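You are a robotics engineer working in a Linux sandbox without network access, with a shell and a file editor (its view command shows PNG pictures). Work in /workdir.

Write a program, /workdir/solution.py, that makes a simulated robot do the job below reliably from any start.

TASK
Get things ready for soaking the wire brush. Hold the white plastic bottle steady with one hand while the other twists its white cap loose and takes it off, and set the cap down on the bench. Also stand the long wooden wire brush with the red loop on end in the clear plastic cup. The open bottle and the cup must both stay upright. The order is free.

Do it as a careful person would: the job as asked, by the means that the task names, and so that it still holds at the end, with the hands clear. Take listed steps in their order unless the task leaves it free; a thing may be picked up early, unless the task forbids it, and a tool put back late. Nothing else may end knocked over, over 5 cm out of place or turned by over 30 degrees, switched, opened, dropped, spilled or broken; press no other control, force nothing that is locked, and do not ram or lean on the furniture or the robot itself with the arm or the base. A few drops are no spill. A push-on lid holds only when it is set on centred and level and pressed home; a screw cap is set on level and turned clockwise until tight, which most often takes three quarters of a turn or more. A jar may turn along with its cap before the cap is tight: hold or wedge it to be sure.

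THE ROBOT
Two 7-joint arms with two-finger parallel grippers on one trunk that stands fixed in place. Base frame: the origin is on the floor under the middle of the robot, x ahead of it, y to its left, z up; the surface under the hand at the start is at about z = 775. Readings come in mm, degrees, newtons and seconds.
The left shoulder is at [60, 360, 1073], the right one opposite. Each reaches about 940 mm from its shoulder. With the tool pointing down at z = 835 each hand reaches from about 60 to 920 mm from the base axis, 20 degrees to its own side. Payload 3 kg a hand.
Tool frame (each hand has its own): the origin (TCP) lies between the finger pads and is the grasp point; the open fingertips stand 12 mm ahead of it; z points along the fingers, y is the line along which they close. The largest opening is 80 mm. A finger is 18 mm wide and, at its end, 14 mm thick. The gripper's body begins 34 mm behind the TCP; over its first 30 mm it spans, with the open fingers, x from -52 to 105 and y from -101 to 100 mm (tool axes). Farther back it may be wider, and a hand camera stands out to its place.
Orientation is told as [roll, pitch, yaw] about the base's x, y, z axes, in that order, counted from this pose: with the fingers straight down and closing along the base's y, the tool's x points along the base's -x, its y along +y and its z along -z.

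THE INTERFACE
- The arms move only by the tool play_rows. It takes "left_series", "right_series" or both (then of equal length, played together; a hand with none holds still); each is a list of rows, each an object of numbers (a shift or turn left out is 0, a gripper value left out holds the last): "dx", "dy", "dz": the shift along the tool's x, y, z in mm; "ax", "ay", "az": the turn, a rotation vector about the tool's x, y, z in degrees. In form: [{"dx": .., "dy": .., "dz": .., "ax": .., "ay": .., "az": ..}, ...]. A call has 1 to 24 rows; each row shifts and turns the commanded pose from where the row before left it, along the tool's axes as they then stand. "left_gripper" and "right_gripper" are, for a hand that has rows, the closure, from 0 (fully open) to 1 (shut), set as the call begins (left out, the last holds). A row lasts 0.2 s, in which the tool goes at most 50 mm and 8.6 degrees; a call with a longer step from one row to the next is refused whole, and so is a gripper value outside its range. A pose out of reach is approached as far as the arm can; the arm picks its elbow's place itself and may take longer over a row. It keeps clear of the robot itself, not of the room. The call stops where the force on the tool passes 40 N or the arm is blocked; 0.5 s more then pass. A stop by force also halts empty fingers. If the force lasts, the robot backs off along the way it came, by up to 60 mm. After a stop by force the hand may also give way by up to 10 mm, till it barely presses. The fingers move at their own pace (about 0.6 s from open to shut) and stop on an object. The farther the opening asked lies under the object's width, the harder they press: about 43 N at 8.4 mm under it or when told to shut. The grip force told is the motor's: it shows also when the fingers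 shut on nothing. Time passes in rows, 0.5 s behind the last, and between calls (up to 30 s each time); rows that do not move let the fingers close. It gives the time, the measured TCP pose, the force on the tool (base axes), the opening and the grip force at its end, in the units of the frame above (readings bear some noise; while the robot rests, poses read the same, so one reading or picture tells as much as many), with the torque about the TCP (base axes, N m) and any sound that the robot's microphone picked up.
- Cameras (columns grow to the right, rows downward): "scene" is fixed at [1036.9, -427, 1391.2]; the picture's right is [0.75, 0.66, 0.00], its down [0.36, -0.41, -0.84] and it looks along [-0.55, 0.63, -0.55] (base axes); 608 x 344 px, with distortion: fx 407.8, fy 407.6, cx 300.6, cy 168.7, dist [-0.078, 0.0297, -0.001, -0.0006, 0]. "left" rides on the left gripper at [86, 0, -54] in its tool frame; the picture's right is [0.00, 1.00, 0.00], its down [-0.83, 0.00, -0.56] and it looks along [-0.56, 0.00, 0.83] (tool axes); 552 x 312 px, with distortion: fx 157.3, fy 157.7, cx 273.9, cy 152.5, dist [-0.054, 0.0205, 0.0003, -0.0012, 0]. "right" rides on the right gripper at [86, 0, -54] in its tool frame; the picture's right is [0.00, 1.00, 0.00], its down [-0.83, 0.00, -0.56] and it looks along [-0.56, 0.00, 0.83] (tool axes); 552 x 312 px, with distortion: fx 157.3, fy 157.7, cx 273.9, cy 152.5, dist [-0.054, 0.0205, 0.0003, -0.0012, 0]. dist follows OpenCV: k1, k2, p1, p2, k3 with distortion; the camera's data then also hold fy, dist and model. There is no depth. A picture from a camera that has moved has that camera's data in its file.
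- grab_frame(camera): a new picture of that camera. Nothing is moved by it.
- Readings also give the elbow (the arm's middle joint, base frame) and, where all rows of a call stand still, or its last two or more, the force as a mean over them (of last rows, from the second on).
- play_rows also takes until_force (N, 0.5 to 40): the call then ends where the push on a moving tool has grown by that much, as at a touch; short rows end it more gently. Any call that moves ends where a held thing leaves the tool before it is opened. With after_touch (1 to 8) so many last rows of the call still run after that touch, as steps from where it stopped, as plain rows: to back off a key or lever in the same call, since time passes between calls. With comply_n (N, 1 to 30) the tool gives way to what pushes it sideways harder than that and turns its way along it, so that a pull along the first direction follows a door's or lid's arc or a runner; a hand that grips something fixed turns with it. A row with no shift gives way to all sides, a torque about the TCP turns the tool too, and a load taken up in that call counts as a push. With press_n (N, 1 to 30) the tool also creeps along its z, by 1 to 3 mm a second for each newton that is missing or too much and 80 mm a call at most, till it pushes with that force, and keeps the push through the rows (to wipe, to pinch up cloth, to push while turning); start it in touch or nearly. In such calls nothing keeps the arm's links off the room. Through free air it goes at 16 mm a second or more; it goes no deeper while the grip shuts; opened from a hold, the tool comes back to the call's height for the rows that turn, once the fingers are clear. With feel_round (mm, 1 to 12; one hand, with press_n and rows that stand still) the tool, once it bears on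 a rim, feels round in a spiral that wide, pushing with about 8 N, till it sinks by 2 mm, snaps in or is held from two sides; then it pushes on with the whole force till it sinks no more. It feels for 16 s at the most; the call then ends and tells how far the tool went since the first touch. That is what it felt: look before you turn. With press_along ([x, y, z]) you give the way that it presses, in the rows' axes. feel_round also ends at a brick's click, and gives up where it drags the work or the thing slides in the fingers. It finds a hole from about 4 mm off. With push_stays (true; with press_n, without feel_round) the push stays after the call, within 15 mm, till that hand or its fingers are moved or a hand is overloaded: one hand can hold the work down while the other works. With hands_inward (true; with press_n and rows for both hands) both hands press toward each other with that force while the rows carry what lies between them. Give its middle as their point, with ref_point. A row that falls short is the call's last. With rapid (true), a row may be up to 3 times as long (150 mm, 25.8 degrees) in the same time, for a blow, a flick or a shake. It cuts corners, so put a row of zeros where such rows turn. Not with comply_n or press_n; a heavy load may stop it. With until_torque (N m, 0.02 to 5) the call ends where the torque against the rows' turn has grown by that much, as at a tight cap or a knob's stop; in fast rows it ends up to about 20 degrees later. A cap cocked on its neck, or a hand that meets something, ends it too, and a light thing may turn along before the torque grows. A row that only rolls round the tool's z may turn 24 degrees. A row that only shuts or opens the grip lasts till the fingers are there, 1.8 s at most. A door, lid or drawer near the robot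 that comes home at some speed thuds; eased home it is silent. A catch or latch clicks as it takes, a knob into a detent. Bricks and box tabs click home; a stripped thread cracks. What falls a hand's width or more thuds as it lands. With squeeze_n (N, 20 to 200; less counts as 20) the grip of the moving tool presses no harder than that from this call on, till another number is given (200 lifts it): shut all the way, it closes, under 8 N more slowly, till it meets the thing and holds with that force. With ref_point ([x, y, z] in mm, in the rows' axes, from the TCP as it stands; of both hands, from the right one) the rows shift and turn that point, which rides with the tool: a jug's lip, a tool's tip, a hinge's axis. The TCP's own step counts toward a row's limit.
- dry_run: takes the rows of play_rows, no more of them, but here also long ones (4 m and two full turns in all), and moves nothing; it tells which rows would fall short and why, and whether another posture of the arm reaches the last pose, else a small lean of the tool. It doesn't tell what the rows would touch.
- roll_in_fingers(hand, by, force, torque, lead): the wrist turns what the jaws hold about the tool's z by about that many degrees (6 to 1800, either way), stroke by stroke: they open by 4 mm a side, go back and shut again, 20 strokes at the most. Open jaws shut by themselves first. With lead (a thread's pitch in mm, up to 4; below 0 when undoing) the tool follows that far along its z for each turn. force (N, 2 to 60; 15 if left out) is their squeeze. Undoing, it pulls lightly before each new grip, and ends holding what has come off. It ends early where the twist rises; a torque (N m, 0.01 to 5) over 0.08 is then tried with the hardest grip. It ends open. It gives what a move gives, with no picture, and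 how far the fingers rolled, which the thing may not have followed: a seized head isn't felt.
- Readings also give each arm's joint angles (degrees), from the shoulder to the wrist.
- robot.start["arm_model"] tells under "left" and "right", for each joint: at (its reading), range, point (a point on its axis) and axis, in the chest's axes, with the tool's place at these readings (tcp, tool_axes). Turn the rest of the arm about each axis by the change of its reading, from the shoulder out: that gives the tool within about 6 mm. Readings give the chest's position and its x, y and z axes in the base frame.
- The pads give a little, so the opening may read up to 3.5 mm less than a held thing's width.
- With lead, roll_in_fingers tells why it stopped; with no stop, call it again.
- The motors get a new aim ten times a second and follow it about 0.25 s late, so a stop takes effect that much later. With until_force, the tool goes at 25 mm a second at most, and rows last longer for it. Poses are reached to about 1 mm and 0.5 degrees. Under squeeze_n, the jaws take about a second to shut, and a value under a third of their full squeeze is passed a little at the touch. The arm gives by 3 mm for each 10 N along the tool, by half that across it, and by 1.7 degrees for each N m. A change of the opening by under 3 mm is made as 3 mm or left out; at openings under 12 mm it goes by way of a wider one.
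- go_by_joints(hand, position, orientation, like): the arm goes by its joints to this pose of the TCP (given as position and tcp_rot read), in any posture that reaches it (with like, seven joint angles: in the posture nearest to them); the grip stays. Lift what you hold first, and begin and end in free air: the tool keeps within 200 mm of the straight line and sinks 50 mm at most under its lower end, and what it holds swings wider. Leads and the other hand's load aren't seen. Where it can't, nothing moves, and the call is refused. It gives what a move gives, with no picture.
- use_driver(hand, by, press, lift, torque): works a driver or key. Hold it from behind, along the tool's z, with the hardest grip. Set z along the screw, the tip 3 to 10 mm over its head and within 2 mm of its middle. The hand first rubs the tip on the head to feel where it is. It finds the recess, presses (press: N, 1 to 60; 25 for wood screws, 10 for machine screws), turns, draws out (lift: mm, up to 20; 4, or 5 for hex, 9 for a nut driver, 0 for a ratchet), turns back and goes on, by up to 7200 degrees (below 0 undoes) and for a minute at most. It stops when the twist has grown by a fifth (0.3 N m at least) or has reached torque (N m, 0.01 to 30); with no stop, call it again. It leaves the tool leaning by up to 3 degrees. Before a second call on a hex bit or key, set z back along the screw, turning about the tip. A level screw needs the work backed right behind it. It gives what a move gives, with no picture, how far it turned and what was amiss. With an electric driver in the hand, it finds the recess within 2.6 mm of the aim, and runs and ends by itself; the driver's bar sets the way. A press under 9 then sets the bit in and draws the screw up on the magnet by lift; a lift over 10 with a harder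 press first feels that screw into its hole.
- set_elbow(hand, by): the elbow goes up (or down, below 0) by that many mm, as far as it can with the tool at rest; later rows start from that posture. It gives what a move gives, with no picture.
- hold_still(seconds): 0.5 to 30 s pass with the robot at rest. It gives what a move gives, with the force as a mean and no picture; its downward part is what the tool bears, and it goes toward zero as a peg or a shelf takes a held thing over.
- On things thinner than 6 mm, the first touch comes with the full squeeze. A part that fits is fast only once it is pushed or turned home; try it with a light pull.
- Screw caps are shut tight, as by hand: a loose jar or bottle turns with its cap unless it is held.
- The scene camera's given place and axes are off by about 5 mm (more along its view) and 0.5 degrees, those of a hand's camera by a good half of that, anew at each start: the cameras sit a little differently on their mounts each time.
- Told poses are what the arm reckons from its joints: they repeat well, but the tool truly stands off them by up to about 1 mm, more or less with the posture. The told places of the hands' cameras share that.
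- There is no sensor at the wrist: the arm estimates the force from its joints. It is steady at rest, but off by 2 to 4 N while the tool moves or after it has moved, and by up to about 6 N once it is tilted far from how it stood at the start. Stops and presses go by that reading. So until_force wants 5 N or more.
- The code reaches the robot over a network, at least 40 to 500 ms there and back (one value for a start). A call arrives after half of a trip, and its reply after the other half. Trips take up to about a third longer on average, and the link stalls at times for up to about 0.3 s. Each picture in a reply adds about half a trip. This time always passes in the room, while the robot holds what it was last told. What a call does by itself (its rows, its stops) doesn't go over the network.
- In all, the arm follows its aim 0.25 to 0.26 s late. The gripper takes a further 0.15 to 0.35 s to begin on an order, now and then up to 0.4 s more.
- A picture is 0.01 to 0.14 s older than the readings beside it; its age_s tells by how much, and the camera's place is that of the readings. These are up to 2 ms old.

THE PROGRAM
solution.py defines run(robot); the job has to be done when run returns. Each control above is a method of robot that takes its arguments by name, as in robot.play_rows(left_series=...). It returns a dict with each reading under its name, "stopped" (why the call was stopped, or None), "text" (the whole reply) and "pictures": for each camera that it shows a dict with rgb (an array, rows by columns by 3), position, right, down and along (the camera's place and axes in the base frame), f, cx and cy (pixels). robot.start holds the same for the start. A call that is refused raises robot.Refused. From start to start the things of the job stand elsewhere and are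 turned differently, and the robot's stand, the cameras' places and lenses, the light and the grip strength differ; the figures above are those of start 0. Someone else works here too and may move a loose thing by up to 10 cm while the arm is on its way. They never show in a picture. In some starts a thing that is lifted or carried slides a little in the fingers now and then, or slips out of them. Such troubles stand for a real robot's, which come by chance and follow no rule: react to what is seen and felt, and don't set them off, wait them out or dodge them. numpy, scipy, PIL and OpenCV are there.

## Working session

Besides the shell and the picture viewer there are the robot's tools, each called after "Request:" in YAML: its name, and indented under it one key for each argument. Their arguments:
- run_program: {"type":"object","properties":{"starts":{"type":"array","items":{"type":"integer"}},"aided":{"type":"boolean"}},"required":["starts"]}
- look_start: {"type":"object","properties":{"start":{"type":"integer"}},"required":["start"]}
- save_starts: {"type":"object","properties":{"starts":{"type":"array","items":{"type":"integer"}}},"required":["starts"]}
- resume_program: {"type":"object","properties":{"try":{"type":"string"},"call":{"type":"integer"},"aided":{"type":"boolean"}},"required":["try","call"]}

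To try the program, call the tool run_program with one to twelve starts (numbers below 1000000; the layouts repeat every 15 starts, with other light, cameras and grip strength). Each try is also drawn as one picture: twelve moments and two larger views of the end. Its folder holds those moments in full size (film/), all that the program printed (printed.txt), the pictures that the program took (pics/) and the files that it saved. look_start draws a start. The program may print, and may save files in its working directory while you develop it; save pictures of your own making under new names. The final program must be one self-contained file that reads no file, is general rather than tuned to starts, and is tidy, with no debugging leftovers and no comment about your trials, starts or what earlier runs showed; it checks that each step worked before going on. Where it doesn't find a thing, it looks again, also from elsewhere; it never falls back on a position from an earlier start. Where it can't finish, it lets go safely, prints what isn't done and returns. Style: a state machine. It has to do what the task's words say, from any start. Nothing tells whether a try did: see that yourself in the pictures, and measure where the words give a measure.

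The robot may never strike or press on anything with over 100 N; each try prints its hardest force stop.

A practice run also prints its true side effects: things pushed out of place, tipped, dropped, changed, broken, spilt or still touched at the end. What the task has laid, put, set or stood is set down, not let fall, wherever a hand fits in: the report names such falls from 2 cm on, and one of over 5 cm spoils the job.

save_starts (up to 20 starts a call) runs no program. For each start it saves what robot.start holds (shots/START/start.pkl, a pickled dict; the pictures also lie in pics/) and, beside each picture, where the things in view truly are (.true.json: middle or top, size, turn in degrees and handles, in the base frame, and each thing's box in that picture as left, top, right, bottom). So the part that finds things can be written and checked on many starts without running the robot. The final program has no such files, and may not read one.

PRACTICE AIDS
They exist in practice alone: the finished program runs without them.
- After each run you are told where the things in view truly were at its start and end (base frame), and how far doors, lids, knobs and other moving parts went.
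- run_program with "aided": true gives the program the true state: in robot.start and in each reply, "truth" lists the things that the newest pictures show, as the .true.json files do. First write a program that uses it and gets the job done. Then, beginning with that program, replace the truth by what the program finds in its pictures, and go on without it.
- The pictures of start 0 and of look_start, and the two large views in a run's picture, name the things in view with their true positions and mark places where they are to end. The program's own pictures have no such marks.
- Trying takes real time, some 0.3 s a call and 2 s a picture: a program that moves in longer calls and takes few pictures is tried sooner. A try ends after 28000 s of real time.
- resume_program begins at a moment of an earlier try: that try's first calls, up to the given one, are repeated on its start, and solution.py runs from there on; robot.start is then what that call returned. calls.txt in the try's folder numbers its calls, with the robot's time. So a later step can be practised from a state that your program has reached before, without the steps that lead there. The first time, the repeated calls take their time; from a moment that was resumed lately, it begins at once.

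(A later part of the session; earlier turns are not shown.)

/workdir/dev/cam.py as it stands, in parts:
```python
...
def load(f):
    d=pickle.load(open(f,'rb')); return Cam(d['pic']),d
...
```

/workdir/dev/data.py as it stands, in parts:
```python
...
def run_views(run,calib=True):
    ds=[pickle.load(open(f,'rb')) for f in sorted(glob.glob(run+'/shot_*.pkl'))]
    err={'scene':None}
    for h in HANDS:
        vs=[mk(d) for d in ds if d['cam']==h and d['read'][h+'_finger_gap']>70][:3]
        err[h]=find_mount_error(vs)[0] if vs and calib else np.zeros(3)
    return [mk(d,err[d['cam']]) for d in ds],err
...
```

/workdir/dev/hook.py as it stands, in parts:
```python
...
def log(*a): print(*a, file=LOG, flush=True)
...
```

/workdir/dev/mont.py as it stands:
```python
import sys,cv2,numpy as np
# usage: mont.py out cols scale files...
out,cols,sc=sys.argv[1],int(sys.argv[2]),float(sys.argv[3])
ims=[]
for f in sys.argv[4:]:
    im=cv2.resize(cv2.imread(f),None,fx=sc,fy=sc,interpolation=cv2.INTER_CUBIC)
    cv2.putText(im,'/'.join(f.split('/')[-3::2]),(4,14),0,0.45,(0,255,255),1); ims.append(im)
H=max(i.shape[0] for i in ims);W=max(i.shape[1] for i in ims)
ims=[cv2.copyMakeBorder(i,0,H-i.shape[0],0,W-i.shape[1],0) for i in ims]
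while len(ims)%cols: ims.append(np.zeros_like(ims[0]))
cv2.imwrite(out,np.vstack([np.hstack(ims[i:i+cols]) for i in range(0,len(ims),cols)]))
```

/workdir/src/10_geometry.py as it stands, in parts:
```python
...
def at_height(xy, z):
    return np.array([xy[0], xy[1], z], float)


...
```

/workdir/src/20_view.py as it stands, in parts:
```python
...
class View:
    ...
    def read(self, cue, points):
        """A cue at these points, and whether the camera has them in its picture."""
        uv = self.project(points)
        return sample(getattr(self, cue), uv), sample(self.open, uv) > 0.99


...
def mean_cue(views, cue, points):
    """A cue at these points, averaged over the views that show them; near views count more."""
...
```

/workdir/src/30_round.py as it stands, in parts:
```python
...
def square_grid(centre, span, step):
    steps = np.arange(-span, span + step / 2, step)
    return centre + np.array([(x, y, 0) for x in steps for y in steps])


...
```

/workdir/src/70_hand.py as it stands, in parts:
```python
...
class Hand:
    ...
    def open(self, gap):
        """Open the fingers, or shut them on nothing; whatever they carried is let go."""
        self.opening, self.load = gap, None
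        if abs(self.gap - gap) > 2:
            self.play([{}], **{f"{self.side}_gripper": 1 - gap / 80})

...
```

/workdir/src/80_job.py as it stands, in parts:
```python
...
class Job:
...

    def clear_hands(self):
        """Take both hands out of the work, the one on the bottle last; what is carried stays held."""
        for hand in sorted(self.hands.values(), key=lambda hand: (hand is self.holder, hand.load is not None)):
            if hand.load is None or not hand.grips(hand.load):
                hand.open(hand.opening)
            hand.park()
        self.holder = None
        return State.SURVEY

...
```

View /workdir/runs/010_start0/film.png

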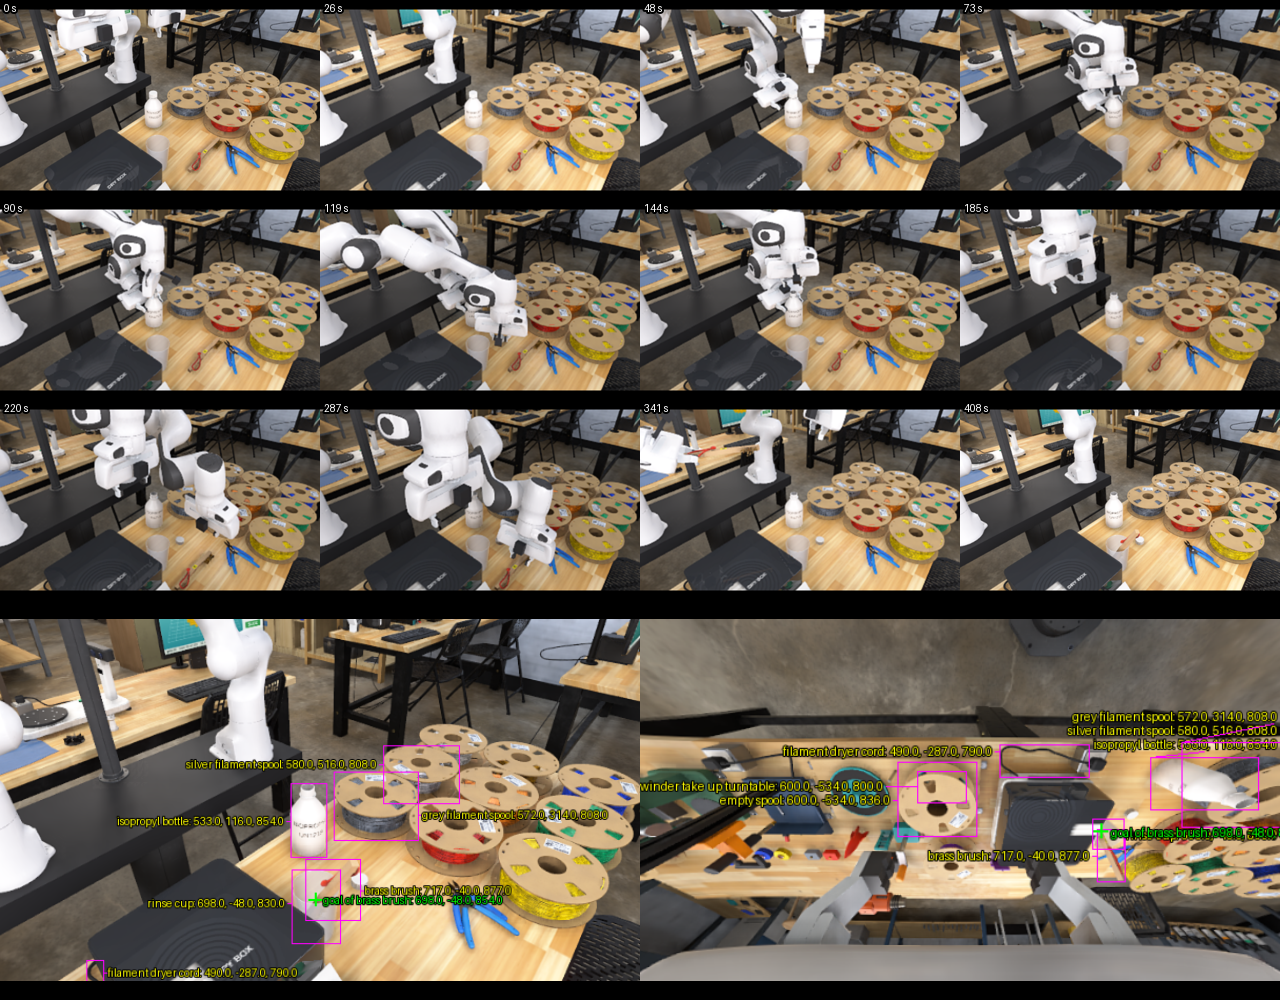

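```bash
cd /workdir && cat > dev/lg.py <<'EOF'
import sys,re
# lg.py run [states...]: the log without the survey's moves
want=sys.argv[2:]; st=''
for l in open(sys.argv[1]+'/log.txt'):
    l=l.rstrip()
    if l.startswith('=='): st=l[3:]
    if want and st not in want and not l.startswith(('!!','scene','truth')): continue
    if st in('survey','prepare','clear_hands','choose') and not want and (re.match(r'\s+(\d+s|shot|cpu)',l)): continue
    l=re.sub(r'array\(|\)|play_rows | +(?=[\],])','',l); l=re.sub(r'\[ +','[',l); l=re.sub(r' +',' ',l)
    print(l[:230])
EOF
python dev/lg.py runs/010_start0
```

```text
== prepare
== survey
 find_round bottle [530. 116. 775.] 0.60
 find_round cup [697.2 -49.8 775.] 0.73
 fit_brush [799. 105.5 775.] score 0.28 centre [799. 105.5 786.] truth [803.0, 104.0, 786.0] turn [0. 0. 0.7] tipshift [-2.2 0.6 0.]
 fit_brush [976. 247.5 775.] score 0.14 centre [976. 247.5 786.] truth [803.0, 104.0, 786.0] turn [0. 0. -1.8] tipshift [1.5 -0.2 0.]
 fit_brush [930.7 251.3 775.] score 0.13 centre [930.7 251.3 786.] truth [803.0, 104.0, 786.0] turn [0. 0. 0.5] tipshift [-2.5 1.6 0.]
scene [530. 116. 775.] [697.2 -49.8 775.] None ([799., 105.5, 775.], 91 False
truth [530.0, 115.0, 854.0] [698.0, -48.0, 830.0] [530.0, 115.0, 928.0] [803.0, 104.0, 786.0]
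== choose
== hold_bottle
 route left merit 40 [[442.3, 123.7, 1100.], [442.3, 123.7, 923.], [492.1, 119.3, 868.], [522., 116.7, 868.]] yaw -5 q [-80.2 -34.2 119.9 141.7 -143.7 37. -166.5]
 36s go_by_joints left [441.9 123.9 1099.8] F=[1.4 1.8 -2.4] gap=80.0
 42s right [608.7 115.6 1089.5] F=[0.4 0.2 0.7] gap=80.0
 shot 9 right
 find_round bottle [529.5 114.5 775.] 0.47
 find_round cup [697.8 -50.5 775.] 0.55
 44s left [442.3 123.8 923.] F=[0.6 0.5 -2.8] gap=80.0
 shot 10 left
 shot 11 right
 find_round bottle [529.8 114.5 775.] 0.34
 find_round cup [698. -50.5 775.] 0.62
 48s left [491.3 118.5 868.] F=[-0.1 2.3 -3.4] gap=80.0 G
 50s left [521.4 116.2 867.4] F=[-1.2 5.1 -1.4] gap=80.0 G
 q [-78.6 -36. 118.8 141.5 -143.6 36.1 -164.9]
 52s left [521.4 116.2 867.4] F=[-1. 5.2 -1.4] gap=75.1
 53s left [521.4 116.2 867.4] F=[-0.9 5.3 -1.4] gap=75.1
 cpu 0.4
== unscrew
 route right merit 27 [[530., 116., 1100.], [530., 116., 979.], [530., 116., 934.], [530., 116., 934.]] yaw -150 q [52.4 29.4 -8.1 98.2 5. 52.7 -167.6]
 54s right [608.9 115.9 1089.4] F=[0.1 -0.8 -0.4] gap=48.0
 57s go_by_joints right [530.2 116. 1099.9] F=[1.3 0.9 0.8] gap=48.0
 59s right [528.8 115.6 978.9] F=[-0.1 0.3 0.6] gap=48.0
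 62s right [529. 115.3 934.] F=[0.4 0.1 1.2] gap=48.0 G
 q [59.3 29.9 -16.1 98.5 10.4 53. -100.9]
 63s right [529. 115.5 934.2] F=[0.6 0.2 0.9] gap=32.6
 64s right [529. 115.5 934.2] F=[0.6 0.1 1.] gap=32.6
 67s right [529.4 114.4 934.8] F=[-1.9 -4.9 1.7] gap=32.6
 69s right [529.1 114.6 936.] F=[-0.8 -2.7 -0.4] gap=32.6 G stopped in row 6 (right hand: the force on the tool changed by as much as was asked; the commanded pose now lies on the row's line, as far along as the tool got
 69s right [529.3 114.7 935.4] F=[-0.4 -1.9 1.5] gap=32.6
 70s right [529.3 115.6 934.5] F=[-0.3 1.6 1.1] gap=47.6
 73s right [529.7 115.3 935.] F=[1.5 0.8 0.1] gap=47.6
 q [58.1 29.7 -14.6 98.4 8.9 53. -99.9]
 75s right [529.9 115.5 935.3] F=[1.2 1.5 0.4] gap=32.7
 76s right [529.9 115.5 935.3] F=[1.2 1.5 0.3] gap=32.7
 78s right [529.8 115.2 936.1] F=[-1.9 -1.9 0.1] gap=32.7
 80s right [529.6 115.1 938.1] F=[-1.2 -0.7 -1.3] gap=32.7 G stopped in row 6 (right hand: the force on the tool changed by as much as was asked; the commanded pose now lies on the row's line, as far along as the tool got
 81s right [529.9 115.2 937.] F=[-2.6 -2.8 2.1] gap=32.7
 82s right [529.2 115.6 935.9] F=[-1.2 -0.1 -1.] gap=47.7
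 85s right [529.5 115.5 934.7] F=[0.4 0.4 0.8] gap=47.7
 q [57. 29.6 -13.3 98.4 8. 52.8 -99.3]
 86s right [529.6 115.7 934.9] F=[0.9 1.6 1.1] gap=32.6
 87s right [529.6 115.7 934.9] F=[0.9 1.7 1.] gap=32.6
 90s right [529.9 114.9 935.6] F=[-1.3 -1.3 -0.8] gap=32.6
 92s right [529.5 115.3 937.9] F=[-0.1 -1. -1.8] gap=32.6 G stopped in row 6 (right hand: the force on the tool changed by as much as was asked; the commanded pose now lies on the row's line, as far along as the tool got
 92s right [530.3 115. 936.9] F=[-0.3 -2. 2.8] gap=32.6
 94s right [530.4 114.9 934.8] F=[0.5 -1.6 0.1] gap=47.6
 96s right [529. 115.9 936.1] F=[0.7 -0.9 0.9] gap=47.6
 q [55.7 29.4 -11.9 98.3 7.4 53.2 -98.9]
 98s right [529.2 116.3 936.2] F=[0.7 0.2 0.9] gap=32.8
 99s right [529.2 116.3 936.2] F=[0.7 0.3 0.9] gap=32.8
 102s right [529. 115.5 937.2] F=[-0.9 -1.8 -0.4] gap=32.8
 104s right [529.2 115.7 955.7] F=[1. 0.9 -1.6] gap=32.8 G
 106s right [529.4 115.7 971.4] F=[0.4 0.6 -0.1] gap=32.8
 cpu 0.1
== set_cap_down
 112s right [688.6 95.4 971.8] F=[0.8 0.2 -0.4] gap=32.8
 shot 12 right
 find_round bottle [530.4 115.5 775.] 0.38
 find_round cup [698. -47.5 775.] 0.40
 119s right [690.2 95.5 798.5] F=[0.4 0.4 0.9] gap=32.8 G
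 122s right [689. 96.3 787.5] F=[-1.2 -2. 5.3] gap=32.8 G
 124s right [689. 96.4 787.5] F=[0.6 -1.1 0.9] gap=47.8
 cpu 0.9
== clear_hands
== survey
 find_round bottle [533.5 117. 775.] 0.58
 find_round cup [697.8 -49.8 775.] 0.72
 find_round cap [688.9 97. 775.] 0.71
 fit_brush [799.7 105.2 775.] score 0.29 centre [799.7 105.2 786.] truth [803.0, 104.0, 786.0] turn [0. 0. -0.] tipshift [-0.2 0.2 0.]
 fit_brush [921.2 254.4 775.] score 0.13 centre [921.2 254.4 786.] truth [803.0, 104.0, 786.0] turn [0. 0. 0.9] tipshift [-1.2 2.9 0.]
 fit_brush [975. 246.8 775.] score 0.14 centre [975. 246.8 786.] truth [803.0, 104.0, 786.0] turn [0. 0. -1.] tipshift [-1. -1. 0.]
scene [533.5 117. 775.] [697.8 -49.8 775.] [688.9 97. 775.] ([799.7, 105.2, 775.], 90 False
truth [533.0, 116.0, 854.0] [698.0, -48.0, 830.0] [689.0, 96.0, 783.0] [803.0, 104.0, 786.0]
== choose
== take_brush
 route left merit 18 [[682.7, 156.5, 1180.], [796.8, 119.2, 890.6], [796.8, 119.2, 790.6]] yaw -96 q [20.4 67.4 0.2 52.3 -13.1 63.9 -69.3]
 196s left [400. 480.1 1180.1] F=[-0.7 0.7 -2.] gap=42.0
 199s go_by_joints left [683. 156.4 1180.4] F=[-1.4 1. -1.4] gap=42.0
 203s right [628.3 -79.8 1089.7] F=[0. -0.5 -0.3] gap=79.8
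 shot 19 right
 find_round bottle [532.5 117. 775.] 0.46
 find_round cup [698.2 -50.8 775.] 0.66
 208s left [795. 117.9 889.5] F=[1. 0.5 -0.9] gap=42.0
 209s left [796.2 119.5 890.5] F=[1.1 -0.5 -0.8] gap=42.0
 shot 20 left
 shot 21 right
 find_round bottle [532.5 116.8 775.] 0.45
 find_round cup [698.8 -50.2 775.] 0.66
 fit_brush [803.8 104.5 775.] score 0.68 centre [803.8 104.5 786.] truth [803.0, 104.0, 786.0] turn [0. 0. -0.1] tipshift [4.3 -0.7 0.]
 214s left [801.7 117.8 810.9] F=[-1.4 -0.1 -1.1] gap=42.0 G
 217s left [801.3 118.9 801.] F=[0.4 0.2 -0.8] gap=42.0 G stopped in row 12 (left hand: the force on the tool changed by as much as was asked; the commanded pose now lies on the row's line, as far along as the tool got
!! the fingers met something above the bench
 cpu 0.6
== clear_hands
== survey
 find_round bottle [533.2 116.8 775.] 0.58
 find_round cup [697.8 -49.5 775.] 0.72
 find_round cap [688.6 97.2 775.] 0.70
 fit_brush [810.3 20. 775.] score 0.23 centre [810.3 20. 786.] truth [813.0, 18.0, 786.0] turn [0. 0. -0.7] tipshift [2.5 -1.1 0.]
 fit_brush [977.2 247.7 775.] score 0.15 centre [977.2 247.7 786.] truth [813.0, 18.0, 786.0] turn [0. 0. -0.4] tipshift [-2.8 -0.3 0.]
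 fit_brush [925.8 253. 775.] score 0.13 centre [925.8 253. 786.] truth [813.0, 18.0, 786.0] turn [0. 0. 2.] tipshift [-0.6 3.2 0.]
scene [533.2 116.8 775.] [697.8 -49.5 775.] [688.6 97.2 775.] ([810.3, 20., 775.], 89 False
truth [533.0, 116.0, 854.0] [698.0, -48.0, 830.0] [689.0, 96.0, 783.0] [813.0, 18.0, 786.0]
== choose
== take_brush
 route left merit 18 [[710.7, 90.2, 1180.], [807.6, 50., 891.], [807.6, 50., 791.]] yaw -85 q [17.4 69.5 5.1 51.2 12.2 53.4 -72.6]
 269s left [399.9 479.8 1179.8] F=[1.4 1. -2.2] gap=42.0
 272s go_by_joints left [710.5 90.5 1180.2] F=[0.2 0.7 -0.5] gap=42.0
 276s right [718.1 -164.5 1089.9] F=[0. -1.3 0.3] gap=79.8
 shot 28 right
 find_round bottle [578.8 9. 775.] 0.07
 find_round cup [697.5 -50.2 775.] 0.66
 281s left [807.4 48.8 889.5] F=[-0.7 1.7 -1.1] gap=42.0
 282s left [807.9 49.3 891.6] F=[-0.5 1. -1.9] gap=42.0
 shot 29 left
 shot 30 right
 find_round bottle [590. 14.8 775.] 0.06
 find_round cup [698. -49. 775.] 0.67
 fit_brush [814.3 18.7 775.] score 0.56 centre [814.3 18.7 786.] truth [813.0, 18.0, 786.0] turn [0. 0. -0.7] tipshift [5.2 -1.4 0.]
 287s left [811.7 49.8 810.6] F=[1.7 2.3 -1.5] gap=42.0 G
 290s left [812. 48. 790.8] F=[0.3 1. -1.] gap=42.0 G
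 q [16.2 71.8 7.7 47.2 9. 55. -72.]
 292s left [812.1 48. 790.8] F=[0.4 1. -1.1] gap=15.1
 293s left [812.1 48. 790.9] F=[0.4 1. -1.1] gap=15.1
 296s left [807.7 48.8 890.9] F=[0.5 0.8 -3.8] gap=15.1
 300s right [400.9 -479.8 1179.2] F=[1.3 1.5 0.1] gap=79.8
 306s left [732.9 80.2 1114.3] F=[1. -0.2 -1.4] gap=15.1
 308s left [711.1 89.4 1180.2] F=[0.7 1.9 -1.3] gap=15.1
 309s left [710.1 90.2 1180.7] F=[0.6 0.7 -0.7] gap=15.1
 cpu 0.7
== pass_brush
 route left merit 48 [[599.8, 164.6, 1180.], [599.8, 164.6, 1173.1], [599.8, 44.6, 1173.1], [592.1, 26.8, 1105.8]] yaw -114 q [80. 22. -61.2 97.4 36.5 75.8 -104.2]
 312s go_by_joints left [599.1 164.8 1180.1] F=[-0.1 -0.4 -2.5] gap=15.1
 route right merit 40 [[465.7, -209.7, 1180.], [465.7, -209.7, 1156.1], [508., -136.4, 1125.4], [545.6, -71.3, 1098.]] yaw -120 q [15.5 -9.7 10.7 138.4 113.7 35.8 50.5]
 313s right [401. -480.1 1179.] F=[-0.9 1. -0.5] gap=55.8
 316s go_by_joints right [465.6 -210. 1179.8] F=[-0.1 0.4 0.1] gap=55.8
 317s left [600. 164.6 1173.1] F=[-0.2 0.4 -0.5] gap=15.1
 319s left [600.3 44.1 1172.6] F=[-1. 0.9 -1.7] gap=15.1
 320s left [592.1 27.1 1105.5] F=[0.5 1.1 0.] gap=15.1
 321s right [465.5 -209.8 1156.3] F=[0.4 0.5 -0.4] gap=55.8
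 shot 31 left
 324s right [503.6 -144.1 1128.4] F=[-1.5 -0.5 -0.4] gap=55.8
 shot 32 right
 fit_brush [584.7 -0.4 1090.3] score 0.49 centre [584.8 -0.7 1101.3] truth [583.0, -2.0, 1101.0] turn [1.1 -1.3 7.3] tipshift [-7.1 5.1 2.9]
 325s right [542.7 -119.9 1113.2] F=[-2.5 1.2 0.3] gap=55.8
 shot 33 right
 fit_brush [583.9 -0.7 1090.2] score 0.63 centre [584. -0.9 1101.2] truth [583.0, -2.0, 1101.0] turn [-0.4 0.6 0.3] tipshift [-1.6 0.1 -1.1]
 327s right [542.3 -119.6 1114.1] F=[-2.1 1.1 -1.2] gap=55.8
 329s right [559.5 -76.2 1097.6] F=[-2.1 -1.9 -1.1] gap=55.8 G
 q [14.4 -6.4 6.6 135.7 102.2 45.9 54.4]
 330s right [559.3 -76. 1097.5] F=[-2.7 -1.5 -1.5] gap=26.2
 331s right [559.2 -76. 1097.6] F=[-2.9 -1.4 -1.6] gap=26.2
 332s left [592.3 27.1 1105.5] F=[1.5 0.2 -0.7] gap=42.1
 334s left [600. 43.8 1173.] F=[0.9 1.6 -0.8] gap=42.1
 335s right [542.3 -120.1 1113.5] F=[-0.5 1.5 -1.] gap=26.2
 336s right [503.3 -144.1 1128.3] F=[-0.4 1.2 -0.9] gap=26.2
 338s right [465.8 -210.5 1155.6] F=[-1.2 0.5 -1.8] gap=26.2
 339s right [465.8 -209.8 1180.3] F=[-2.4 0.7 -1.8] gap=26.2
 340s left [600.6 165.1 1172.8] F=[-1.8 -0.6 -1.1] gap=42.1
 341s left [599. 165. 1180.2] F=[0. 0.5 -3.3] gap=42.1
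 345s go_by_joints left [400.2 480.2 1179.8] F=[0.9 0. -1.6] gap=42.1
 shot 34 right
 fit_brush [500. -139. 1171.5] score 0.90 centre [500.2 -139. 1182.5] truth [500.0, -141.0, 1183.0] turn [0.9 0.9 -0.6] tipshift [1.6 -1.3 -2.6]
 cpu 2.0
== stand_brush
 route right merit 48 [[683.7, -61.3, 1180.], [724.3, -41.9, 1117.4], [733.3, -41., 1087.4], [733.3, -41., 957.4], [727.9, -41.5, 1017.1]] yaw 12 q [52.2 40.5 -37.2 76.7 23.7 65.8 1.8]
 350s go_by_joints right [683.9 -61.1 1180.3] F=[0.7 -0.6 0.3] gap=26.2
 352s left [400.2 480.2 1179.9] F=[-0.5 0.9 -1.1] gap=80.0
 355s left [538.2 190.7 1090.] F=[-0.4 1. -1.6] gap=80.0
 shot 35 left
 find_round bottle [532.8 116.2 775.] 0.47
 find_round cup [696.8 -49. 775.] 0.71
 356s right [724.3 -41.9 1117.1] F=[1. -0.1 0.2] gap=26.2
 shot 36 right
 shot 37 left
 find_round bottle [532.8 116.2 775.] 0.49
 find_round cup [696.8 -49.8 775.] 0.67
 358s right [732.5 -40.7 1087.3] F=[0.7 -0.1 0.7] gap=26.2
 shot 38 right
 shot 39 left
 fit_brush [722.3 -49.1 1009.8] score 0.89 centre [711.8 -51. 1012.4] truth [711.0, -49.0, 1014.0] turn [0.7 0.1 -0.2] tipshift [0.2 0.7 0.5]
 359s right [733.3 -42.1 1087.] F=[-0.1 0.5 -0.1] gap=26.2
 365s right [733.3 -42. 975.1] F=[0.1 2.1 0.6] gap=26.2 G
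 369s right [734.1 -42.3 955.8] F=[0.2 -0.5 1.6] gap=26.1 G stopped in row 17 (right hand: the force on the tool changed by as much as was asked; the commanded pose now lies on the row's line, as far along as the tool got
 370s right [734.1 -42.3 955.9] F=[-0.1 -0.5 1.1] gap=32.1
 372s right [734.1 -42.3 955.9] F=[-0.1 -0.5 1.1] gap=38.1
 373s right [734.1 -42.3 955.9] F=[-0.1 -0.5 1.1] gap=56.1
 377s right [728.1 -42.6 1015.7] F=[0.4 1.3 -0.8] gap=56.1
 cpu 1.3
== clear_hands
== survey
 find_round bottle [533. 116.5 775.] 0.58
 find_round cup [697. -50.2 775.] 0.69
 find_round cap [688.9 97. 775.] 0.70
scene [533. 116.5 775.] [697. -50.2 775.] [688.9 97. 775.] None True
truth [533.0, 116.0, 854.0] [698.0, -48.0, 830.0] [689.0, 96.0, 783.0] [717.0, -40.0, 877.0]
== choose
== finish
 cpu 0.0
```

```bash
cd /workdir && python dev/lg.py runs/010_start5 take_brush stand_brush | cut -c1-170; python - <<'EOF'
import pickle,glob
for run in ('runs/010_start0','runs/010_start5'):
    last=None
    for f in sorted(glob.glob(run+'/shot_*.pkl')):
        d=pickle.load(open(f,'rb')); c=d['truth']['brass brush']['centre']
        if c!=last: print(f,d['state'],d['read']['clock'],c,d['truth']['brass brush']['yaw'])
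        last=c
EOF
```

```text
scene [410. -98.2 775.] [427.8 80. 775.] None ([809.4, -56.5, 775.], -18 False
truth [410.0, -97.0, 854.0] [427.0, 80.0, 830.0] [410.0, -97.0, 928.0] [808.0, -57.0, 786.0]
scene [412.5 -99.5 775.] [427.2 79.8 775.] [567.9 -54.3 775.] ([809.4, -56.5, 775.], -18 False
truth [412.0, -98.0, 854.0] [427.0, 80.0, 830.0] [568.0, -54.0, 783.0] [808.0, -57.0, 786.0]
== take_brush
 route right merit 36 [[716.1, -43.1, 1180.], [729.6, -36.6, 891.4], [729.6, -36.6, 791.4]] yaw 162 q [31.1 51.1 -5. 87.9 -22. 28.8 -115.6]
 208s right [400.3 -480.1 1180.1] F=[0.2 0.2 0.2] gap=42.0
 212s go_by_joints right [716.2 -42.9 1179.8] F=[0.5 0.7 0.6] gap=42.0
 216s left [789.5 283.9 1090.3] F=[0.1 2.9 -3.7] gap=80.0
 shot 19 left
 find_round bottle [334.5 -233.5 775.] 0.00
 find_round cup [341.2 -54.2 775.] 0.00
 220s right [729.5 -36.5 891.6] F=[0.9 1.9 0.6] gap=42.0
 shot 20 right
 shot 21 left
 find_round bottle [546.5 -54.8 775.] 0.06
 find_round cup [547.2 -34. 775.] 0.10
 fit_brush [809.7 -55.8 775.] score 0.87 centre [809.7 -55.8 786.] truth [808.0, -57.0, 786.0] turn [0. 0. 0.3] tipshift [0.6 1.2 0.]
 225s right [729.1 -36.6 811.4] F=[0.9 2.4 0.9] gap=42.0 G
 229s right [731.1 -36.7 791.1] F=[1. 0.5 0.2] gap=42.0 G
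 q [29.7 51.3 -3.4 87.2 -23.4 29.7 -115.9]
 230s right [731.1 -36.8 791.1] F=[1. 0.6 0.] gap=0.0
 231s right [731.1 -36.8 791.1] F=[1. 0.5 0.1] gap=0.0
!! the right fingers are 0 mm apart, so they don't hold the brush
 cpu 0.6
scene [412.8 -99.5 775.] [427.5 79.8 775.] [567.6 -54.5 775.] ([825.3, -4.6, 775.], -14 False
truth [412.0, -98.0, 854.0] [427.0, 80.0, 830.0] [568.0, -54.0, 783.0] [824.0, -5.0, 786.0]
== take_brush
 route left merit 27 [[731., 16.3, 1180.], [744.4, 9.4, 891.4], [744.4, 9.4, 791.4]] yaw 166 q [27. 53.8 0.1 85.1 -12.4 22.1 -155.9]
 286s left [400. 480. 1180.3] F=[-2.1 -0.1 -0.7] gap=42.0
 290s go_by_joints left [730.9 16.6 1179.9] F=[0.6 1.5 -0.5] gap=42.0
 294s right [724.5 -227.5 1199.5] F=[0.3 0.5 -0.3] gap=79.5
 shot 28 right
 find_round bottle [409. -97. 775.] 0.44
 find_round cup [425.8 78.5 775.] 0.64
 298s left [743.5 8.1 891.7] F=[1. 5. -0.6] gap=42.0
 299s left [744.1 9.6 891.5] F=[1.3 4.8 -0.6] gap=42.0
 shot 29 left
 shot 30 right
 find_round bottle [408.8 -97.5 775.] 0.44
 find_round cup [425.5 78.5 775.] 0.64
 fit_brush [827.5 -5.5 775.] score 0.85 centre [827.5 -5.5 786.] truth [824.0, -5.0, 786.0] turn [0. 0. 0.1] tipshift [2.2 -0.7 0.]
 304s left [746.6 8. 810.9] F=[0.6 1.5 -0.4] gap=42.0 G
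 307s left [746.8 8.2 791.5] F=[-0.2 1.9 -2.] gap=42.0 G
 q [26.2 54.2 1. 84.1 -13.9 22.9 -155.]
 309s left [746.8 8.2 793.] F=[-0.2 1.6 2.5] gap=23.8
 310s left [746.8 8.2 793.] F=[-0.2 1.7 2.6] gap=23.8
 312s left [743.5 10. 890.3] F=[-0.1 2.7 -3.9] gap=23.2
 shot 31 left
 fit_brush [818.7 -3.6 846.] score 0.90 centre [821.9 -5.2 856.4] truth [819.0, -4.0, 855.0] turn [4.4 18.7 -0.8] tipshift [-9. 0.2 -61.9]
 317s right [401.3 -479.6 1180.7] F=[-0.6 0. 0.7] gap=79.5
 322s left [735. 14.1 1129.5] F=[1.2 2.1 -2.5] gap=23.2
 324s left [733.3 15.3 1179.5] F=[0.2 1.2 -1.3] gap=23.2
 325s left [731.4 16.9 1179.] F=[-0.1 0.5 -2.2] gap=23.2
 cpu 1.1
== stand_brush
 route left merit 48 [[406.7, 55.1, 1180.], [406.7, 55.1, 1127.4], [447.3, 100.2, 1097.4], [447.3, 100.2, 967.4], [422.9, 73.1, 1015.1]] yaw 48 q [-33.6 -45. 80.1 139.8 8
 333s go_by_joints left [406.7 55.3 1179.9] F=[2.8 1.5 -1.2] gap=23.2
 338s right [587.3 -160.5 1091.1] F=[0. 0.5 -0.1] gap=79.5
 shot 32 right
 find_round bottle [411.2 -98.5 775.] 0.41
 find_round cup [425.8 80.2 775.] 0.61
 339s left [406.4 54.4 1127.8] F=[-0.9 1.1 -0.1] gap=23.2
 shot 33 left
 shot 34 right
 find_round bottle [411. -98.5 775.] 0.41
 find_round cup [427. 79. 775.] 0.59
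 342s left [447.6 100.8 1096.9] F=[0.3 0.5 -0.1] gap=23.2
 shot 35 left
 shot 36 right
 fit_brush [452.4 97.7 1009.9] score 0.89 centre [444.4 90.5 1012.] truth [445.0, 93.0, 1013.0] turn [1.8 2.8 -0.5] tipshift [7.3 6.9 -0.4]
 344s left [440.4 92.5 1098.3] F=[-0.2 1.1 -1.9] gap=23.2
 349s left [440.3 93.2 985.8] F=[1. 1.3 -0.2] gap=23.2 G
 353s left [440. 92.9 967.8] F=[-0.5 1.6 1.6] gap=23.2 G stopped in row 15 (left hand: the force on the tool changed by as much as was asked; the commanded pose now lies 
 354s left [440. 92.8 967.8] F=[-0.6 1.6 1.] gap=29.2
 356s left [440. 92.8 967.8] F=[-0.6 1.6 1.] gap=35.2
 357s left [440. 92.8 967.8] F=[-0.6 1.6 1.] gap=56.2
 361s left [415.2 65.8 1014.8] F=[2.8 3.1 -0.3] gap=56.2
 cpu 1.1
scene [412.5 -99.2 775.] [427.2 79.5 775.] [567.4 -54.3 775.] None True
truth [412.0, -98.0, 854.0] [427.0, 80.0, 830.0] [568.0, -54.0, 783.0] [439.0, 97.0, 877.0]
runs/010_start0/shot_001_left.pkl prepare 1.7 [803.0, 104.0, 786.0] 0.0
runs/010_start0/shot_022_left.pkl survey 241.7 [813.0, 18.0, 786.0] -1.0
runs/010_start0/shot_031_left.pkl pass_brush 321.4 [583.0, -2.0, 1101.0] -22.0
runs/010_start0/shot_034_right.pkl pass_brush 344.7 [500.0, -141.0, 1183.0] -30.0
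runs/010_start0/shot_035_left.pkl stand_brush 354.6 [662.0, -69.0, 1107.0] 102.0
runs/010_start0/shot_036_right.pkl stand_brush 356.3 [703.0, -50.0, 1044.0] 103.0
runs/010_start0/shot_038_right.pkl stand_brush 358.0 [711.0, -49.0, 1014.0] 103.0
runs/010_start0/shot_040_left.pkl survey 389.7 [717.0, -40.0, 877.0] 62.0
runs/010_start5/shot_001_left.pkl prepare 2.1 [808.0, -57.0, 786.0] -107.0
runs/010_start5/shot_022_left.pkl survey 254.6 [824.0, -5.0, 786.0] -103.0
runs/010_start5/shot_031_left.pkl take_brush 312.4 [819.0, -4.0, 855.0] -106.0
runs/010_start5/shot_032_right.pkl stand_brush 337.5 [404.0, 47.0, 1095.0] 129.0
runs/010_start5/shot_033_left.pkl stand_brush 339.2 [404.0, 46.0, 1043.0] 129.0
runs/010_start5/shot_035_left.pkl stand_brush 341.9 [445.0, 93.0, 1013.0] 128.0
runs/010_start5/shot_037_left.pkl survey 377.4 [439.0, 97.0, 877.0] 95.0
```

```bash
cd /workdir && cat >> dev/offline.py <<'EOF'
def surveys(run):
    vs,err=run_views(run); out=[]; prev=None
    for v in vs:
        st=v.d.get('state')
        if st=='survey':
            if prev!='survey': out.append([])
            out[-1].append(v)
        prev=st
    return out
EOF
cat > tmp/t5.py <<'EOF'
exec(open('/workdir/dev/offline.py').read())
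def stat(vs,cup):
    pts=np.vstack([square_grid(at_height(cup, z), 78, 3) for z in range(894, 966, 3)])
    vals=[];seen=[]
    for v in vs:
        v.r2=cv2.dilate(v.red,np.ones((3,3))); a,b=v.read('r2',pts); vals.append(np.where(b,a,np.nan)); seen.append(b)
    vals=np.array(vals); n=np.array(seen).sum(0); ok=n>=3
    s=np.sort(np.nan_to_num(vals,nan=9),0)[:,ok]
    return 'min %.2f 2nd %.2f cnt %d mean %.2f'%(s[0].max(),s[1].max(),(s[1]>0.3).sum(),mean_cue(vs,'red',pts).max())
for run in sys.argv[1:]:
    if '006' in run or '009' in run:
        vs,err=run_views(run); ss=[[v for v in vs if v.cam!='scene' and 1050<v.tool.p[2]<1130 and abs(abs(v.tool.p[1])-110)<40]]
    else: ss=surveys(run)
    for vs in ss:
        t=vs[-1].truth; print(run,len(vs),t['brass brush']['centre'],stat(vs,np.array(t['rinse cup']['centre'])))
EOF
OMP_NUM_THREADS=1 python tmp/t5.py runs/010_start{0,5} runs/006_start{1,2,4,5,6}; cd runs/010_start0; ls pics | tail -8; python ../../dev/mont.py ../../tmp/m.png 2 1.6 $(ls pics/*.png | tail -6)
```

```text
runs/010_start0 6 [803.0, 104.0, 786.0] min 0.00 2nd 0.00 cnt 0 mean 0.35
runs/010_start0 6 [803.0, 104.0, 786.0] min 0.00 2nd 0.00 cnt 0 mean 0.36
runs/010_start0 6 [813.0, 18.0, 786.0] min 0.00 2nd 0.00 cnt 0 mean 0.41
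runs/010_start0 6 [717.0, -40.0, 877.0] min 1.00 2nd 1.00 cnt 990 mean 0.98
runs/010_start5 6 [808.0, -57.0, 786.0] min 0.00 2nd 0.24 cnt 0 mean 0.15
runs/010_start5 6 [808.0, -57.0, 786.0] min 0.00 2nd 0.31 cnt 1 mean 0.15
runs/010_start5 6 [824.0, -5.0, 786.0] min 0.00 2nd 0.28 cnt 0 mean 0.15
runs/010_start5 6 [439.0, 97.0, 877.0] min 1.00 2nd 1.00 cnt 1012 mean 0.99
runs/006_start1 8 [845.0, 7.0, 786.0] min 0.00 2nd 0.00 cnt 0 mean 0.24
runs/006_start2 8 [847.0, -133.0, 786.0] min 0.00 2nd 0.00 cnt 0 mean 0.42
runs/006_start4 8 [896.0, 56.0, 786.0] min 0.00 2nd 0.00 cnt 0 mean 0.56
runs/006_start5 8 [808.0, -57.0, 786.0] min 0.00 2nd 0.00 cnt 0 mean 0.54
runs/006_start6 8 [531.0, 91.0, 786.0] min 0.00 2nd 0.00 cnt 0 mean 0.37
244_left.json
244_left.png
249_right.json
249_right.png
251_right.json
251_right.png
253_right.json
253_right.png
```

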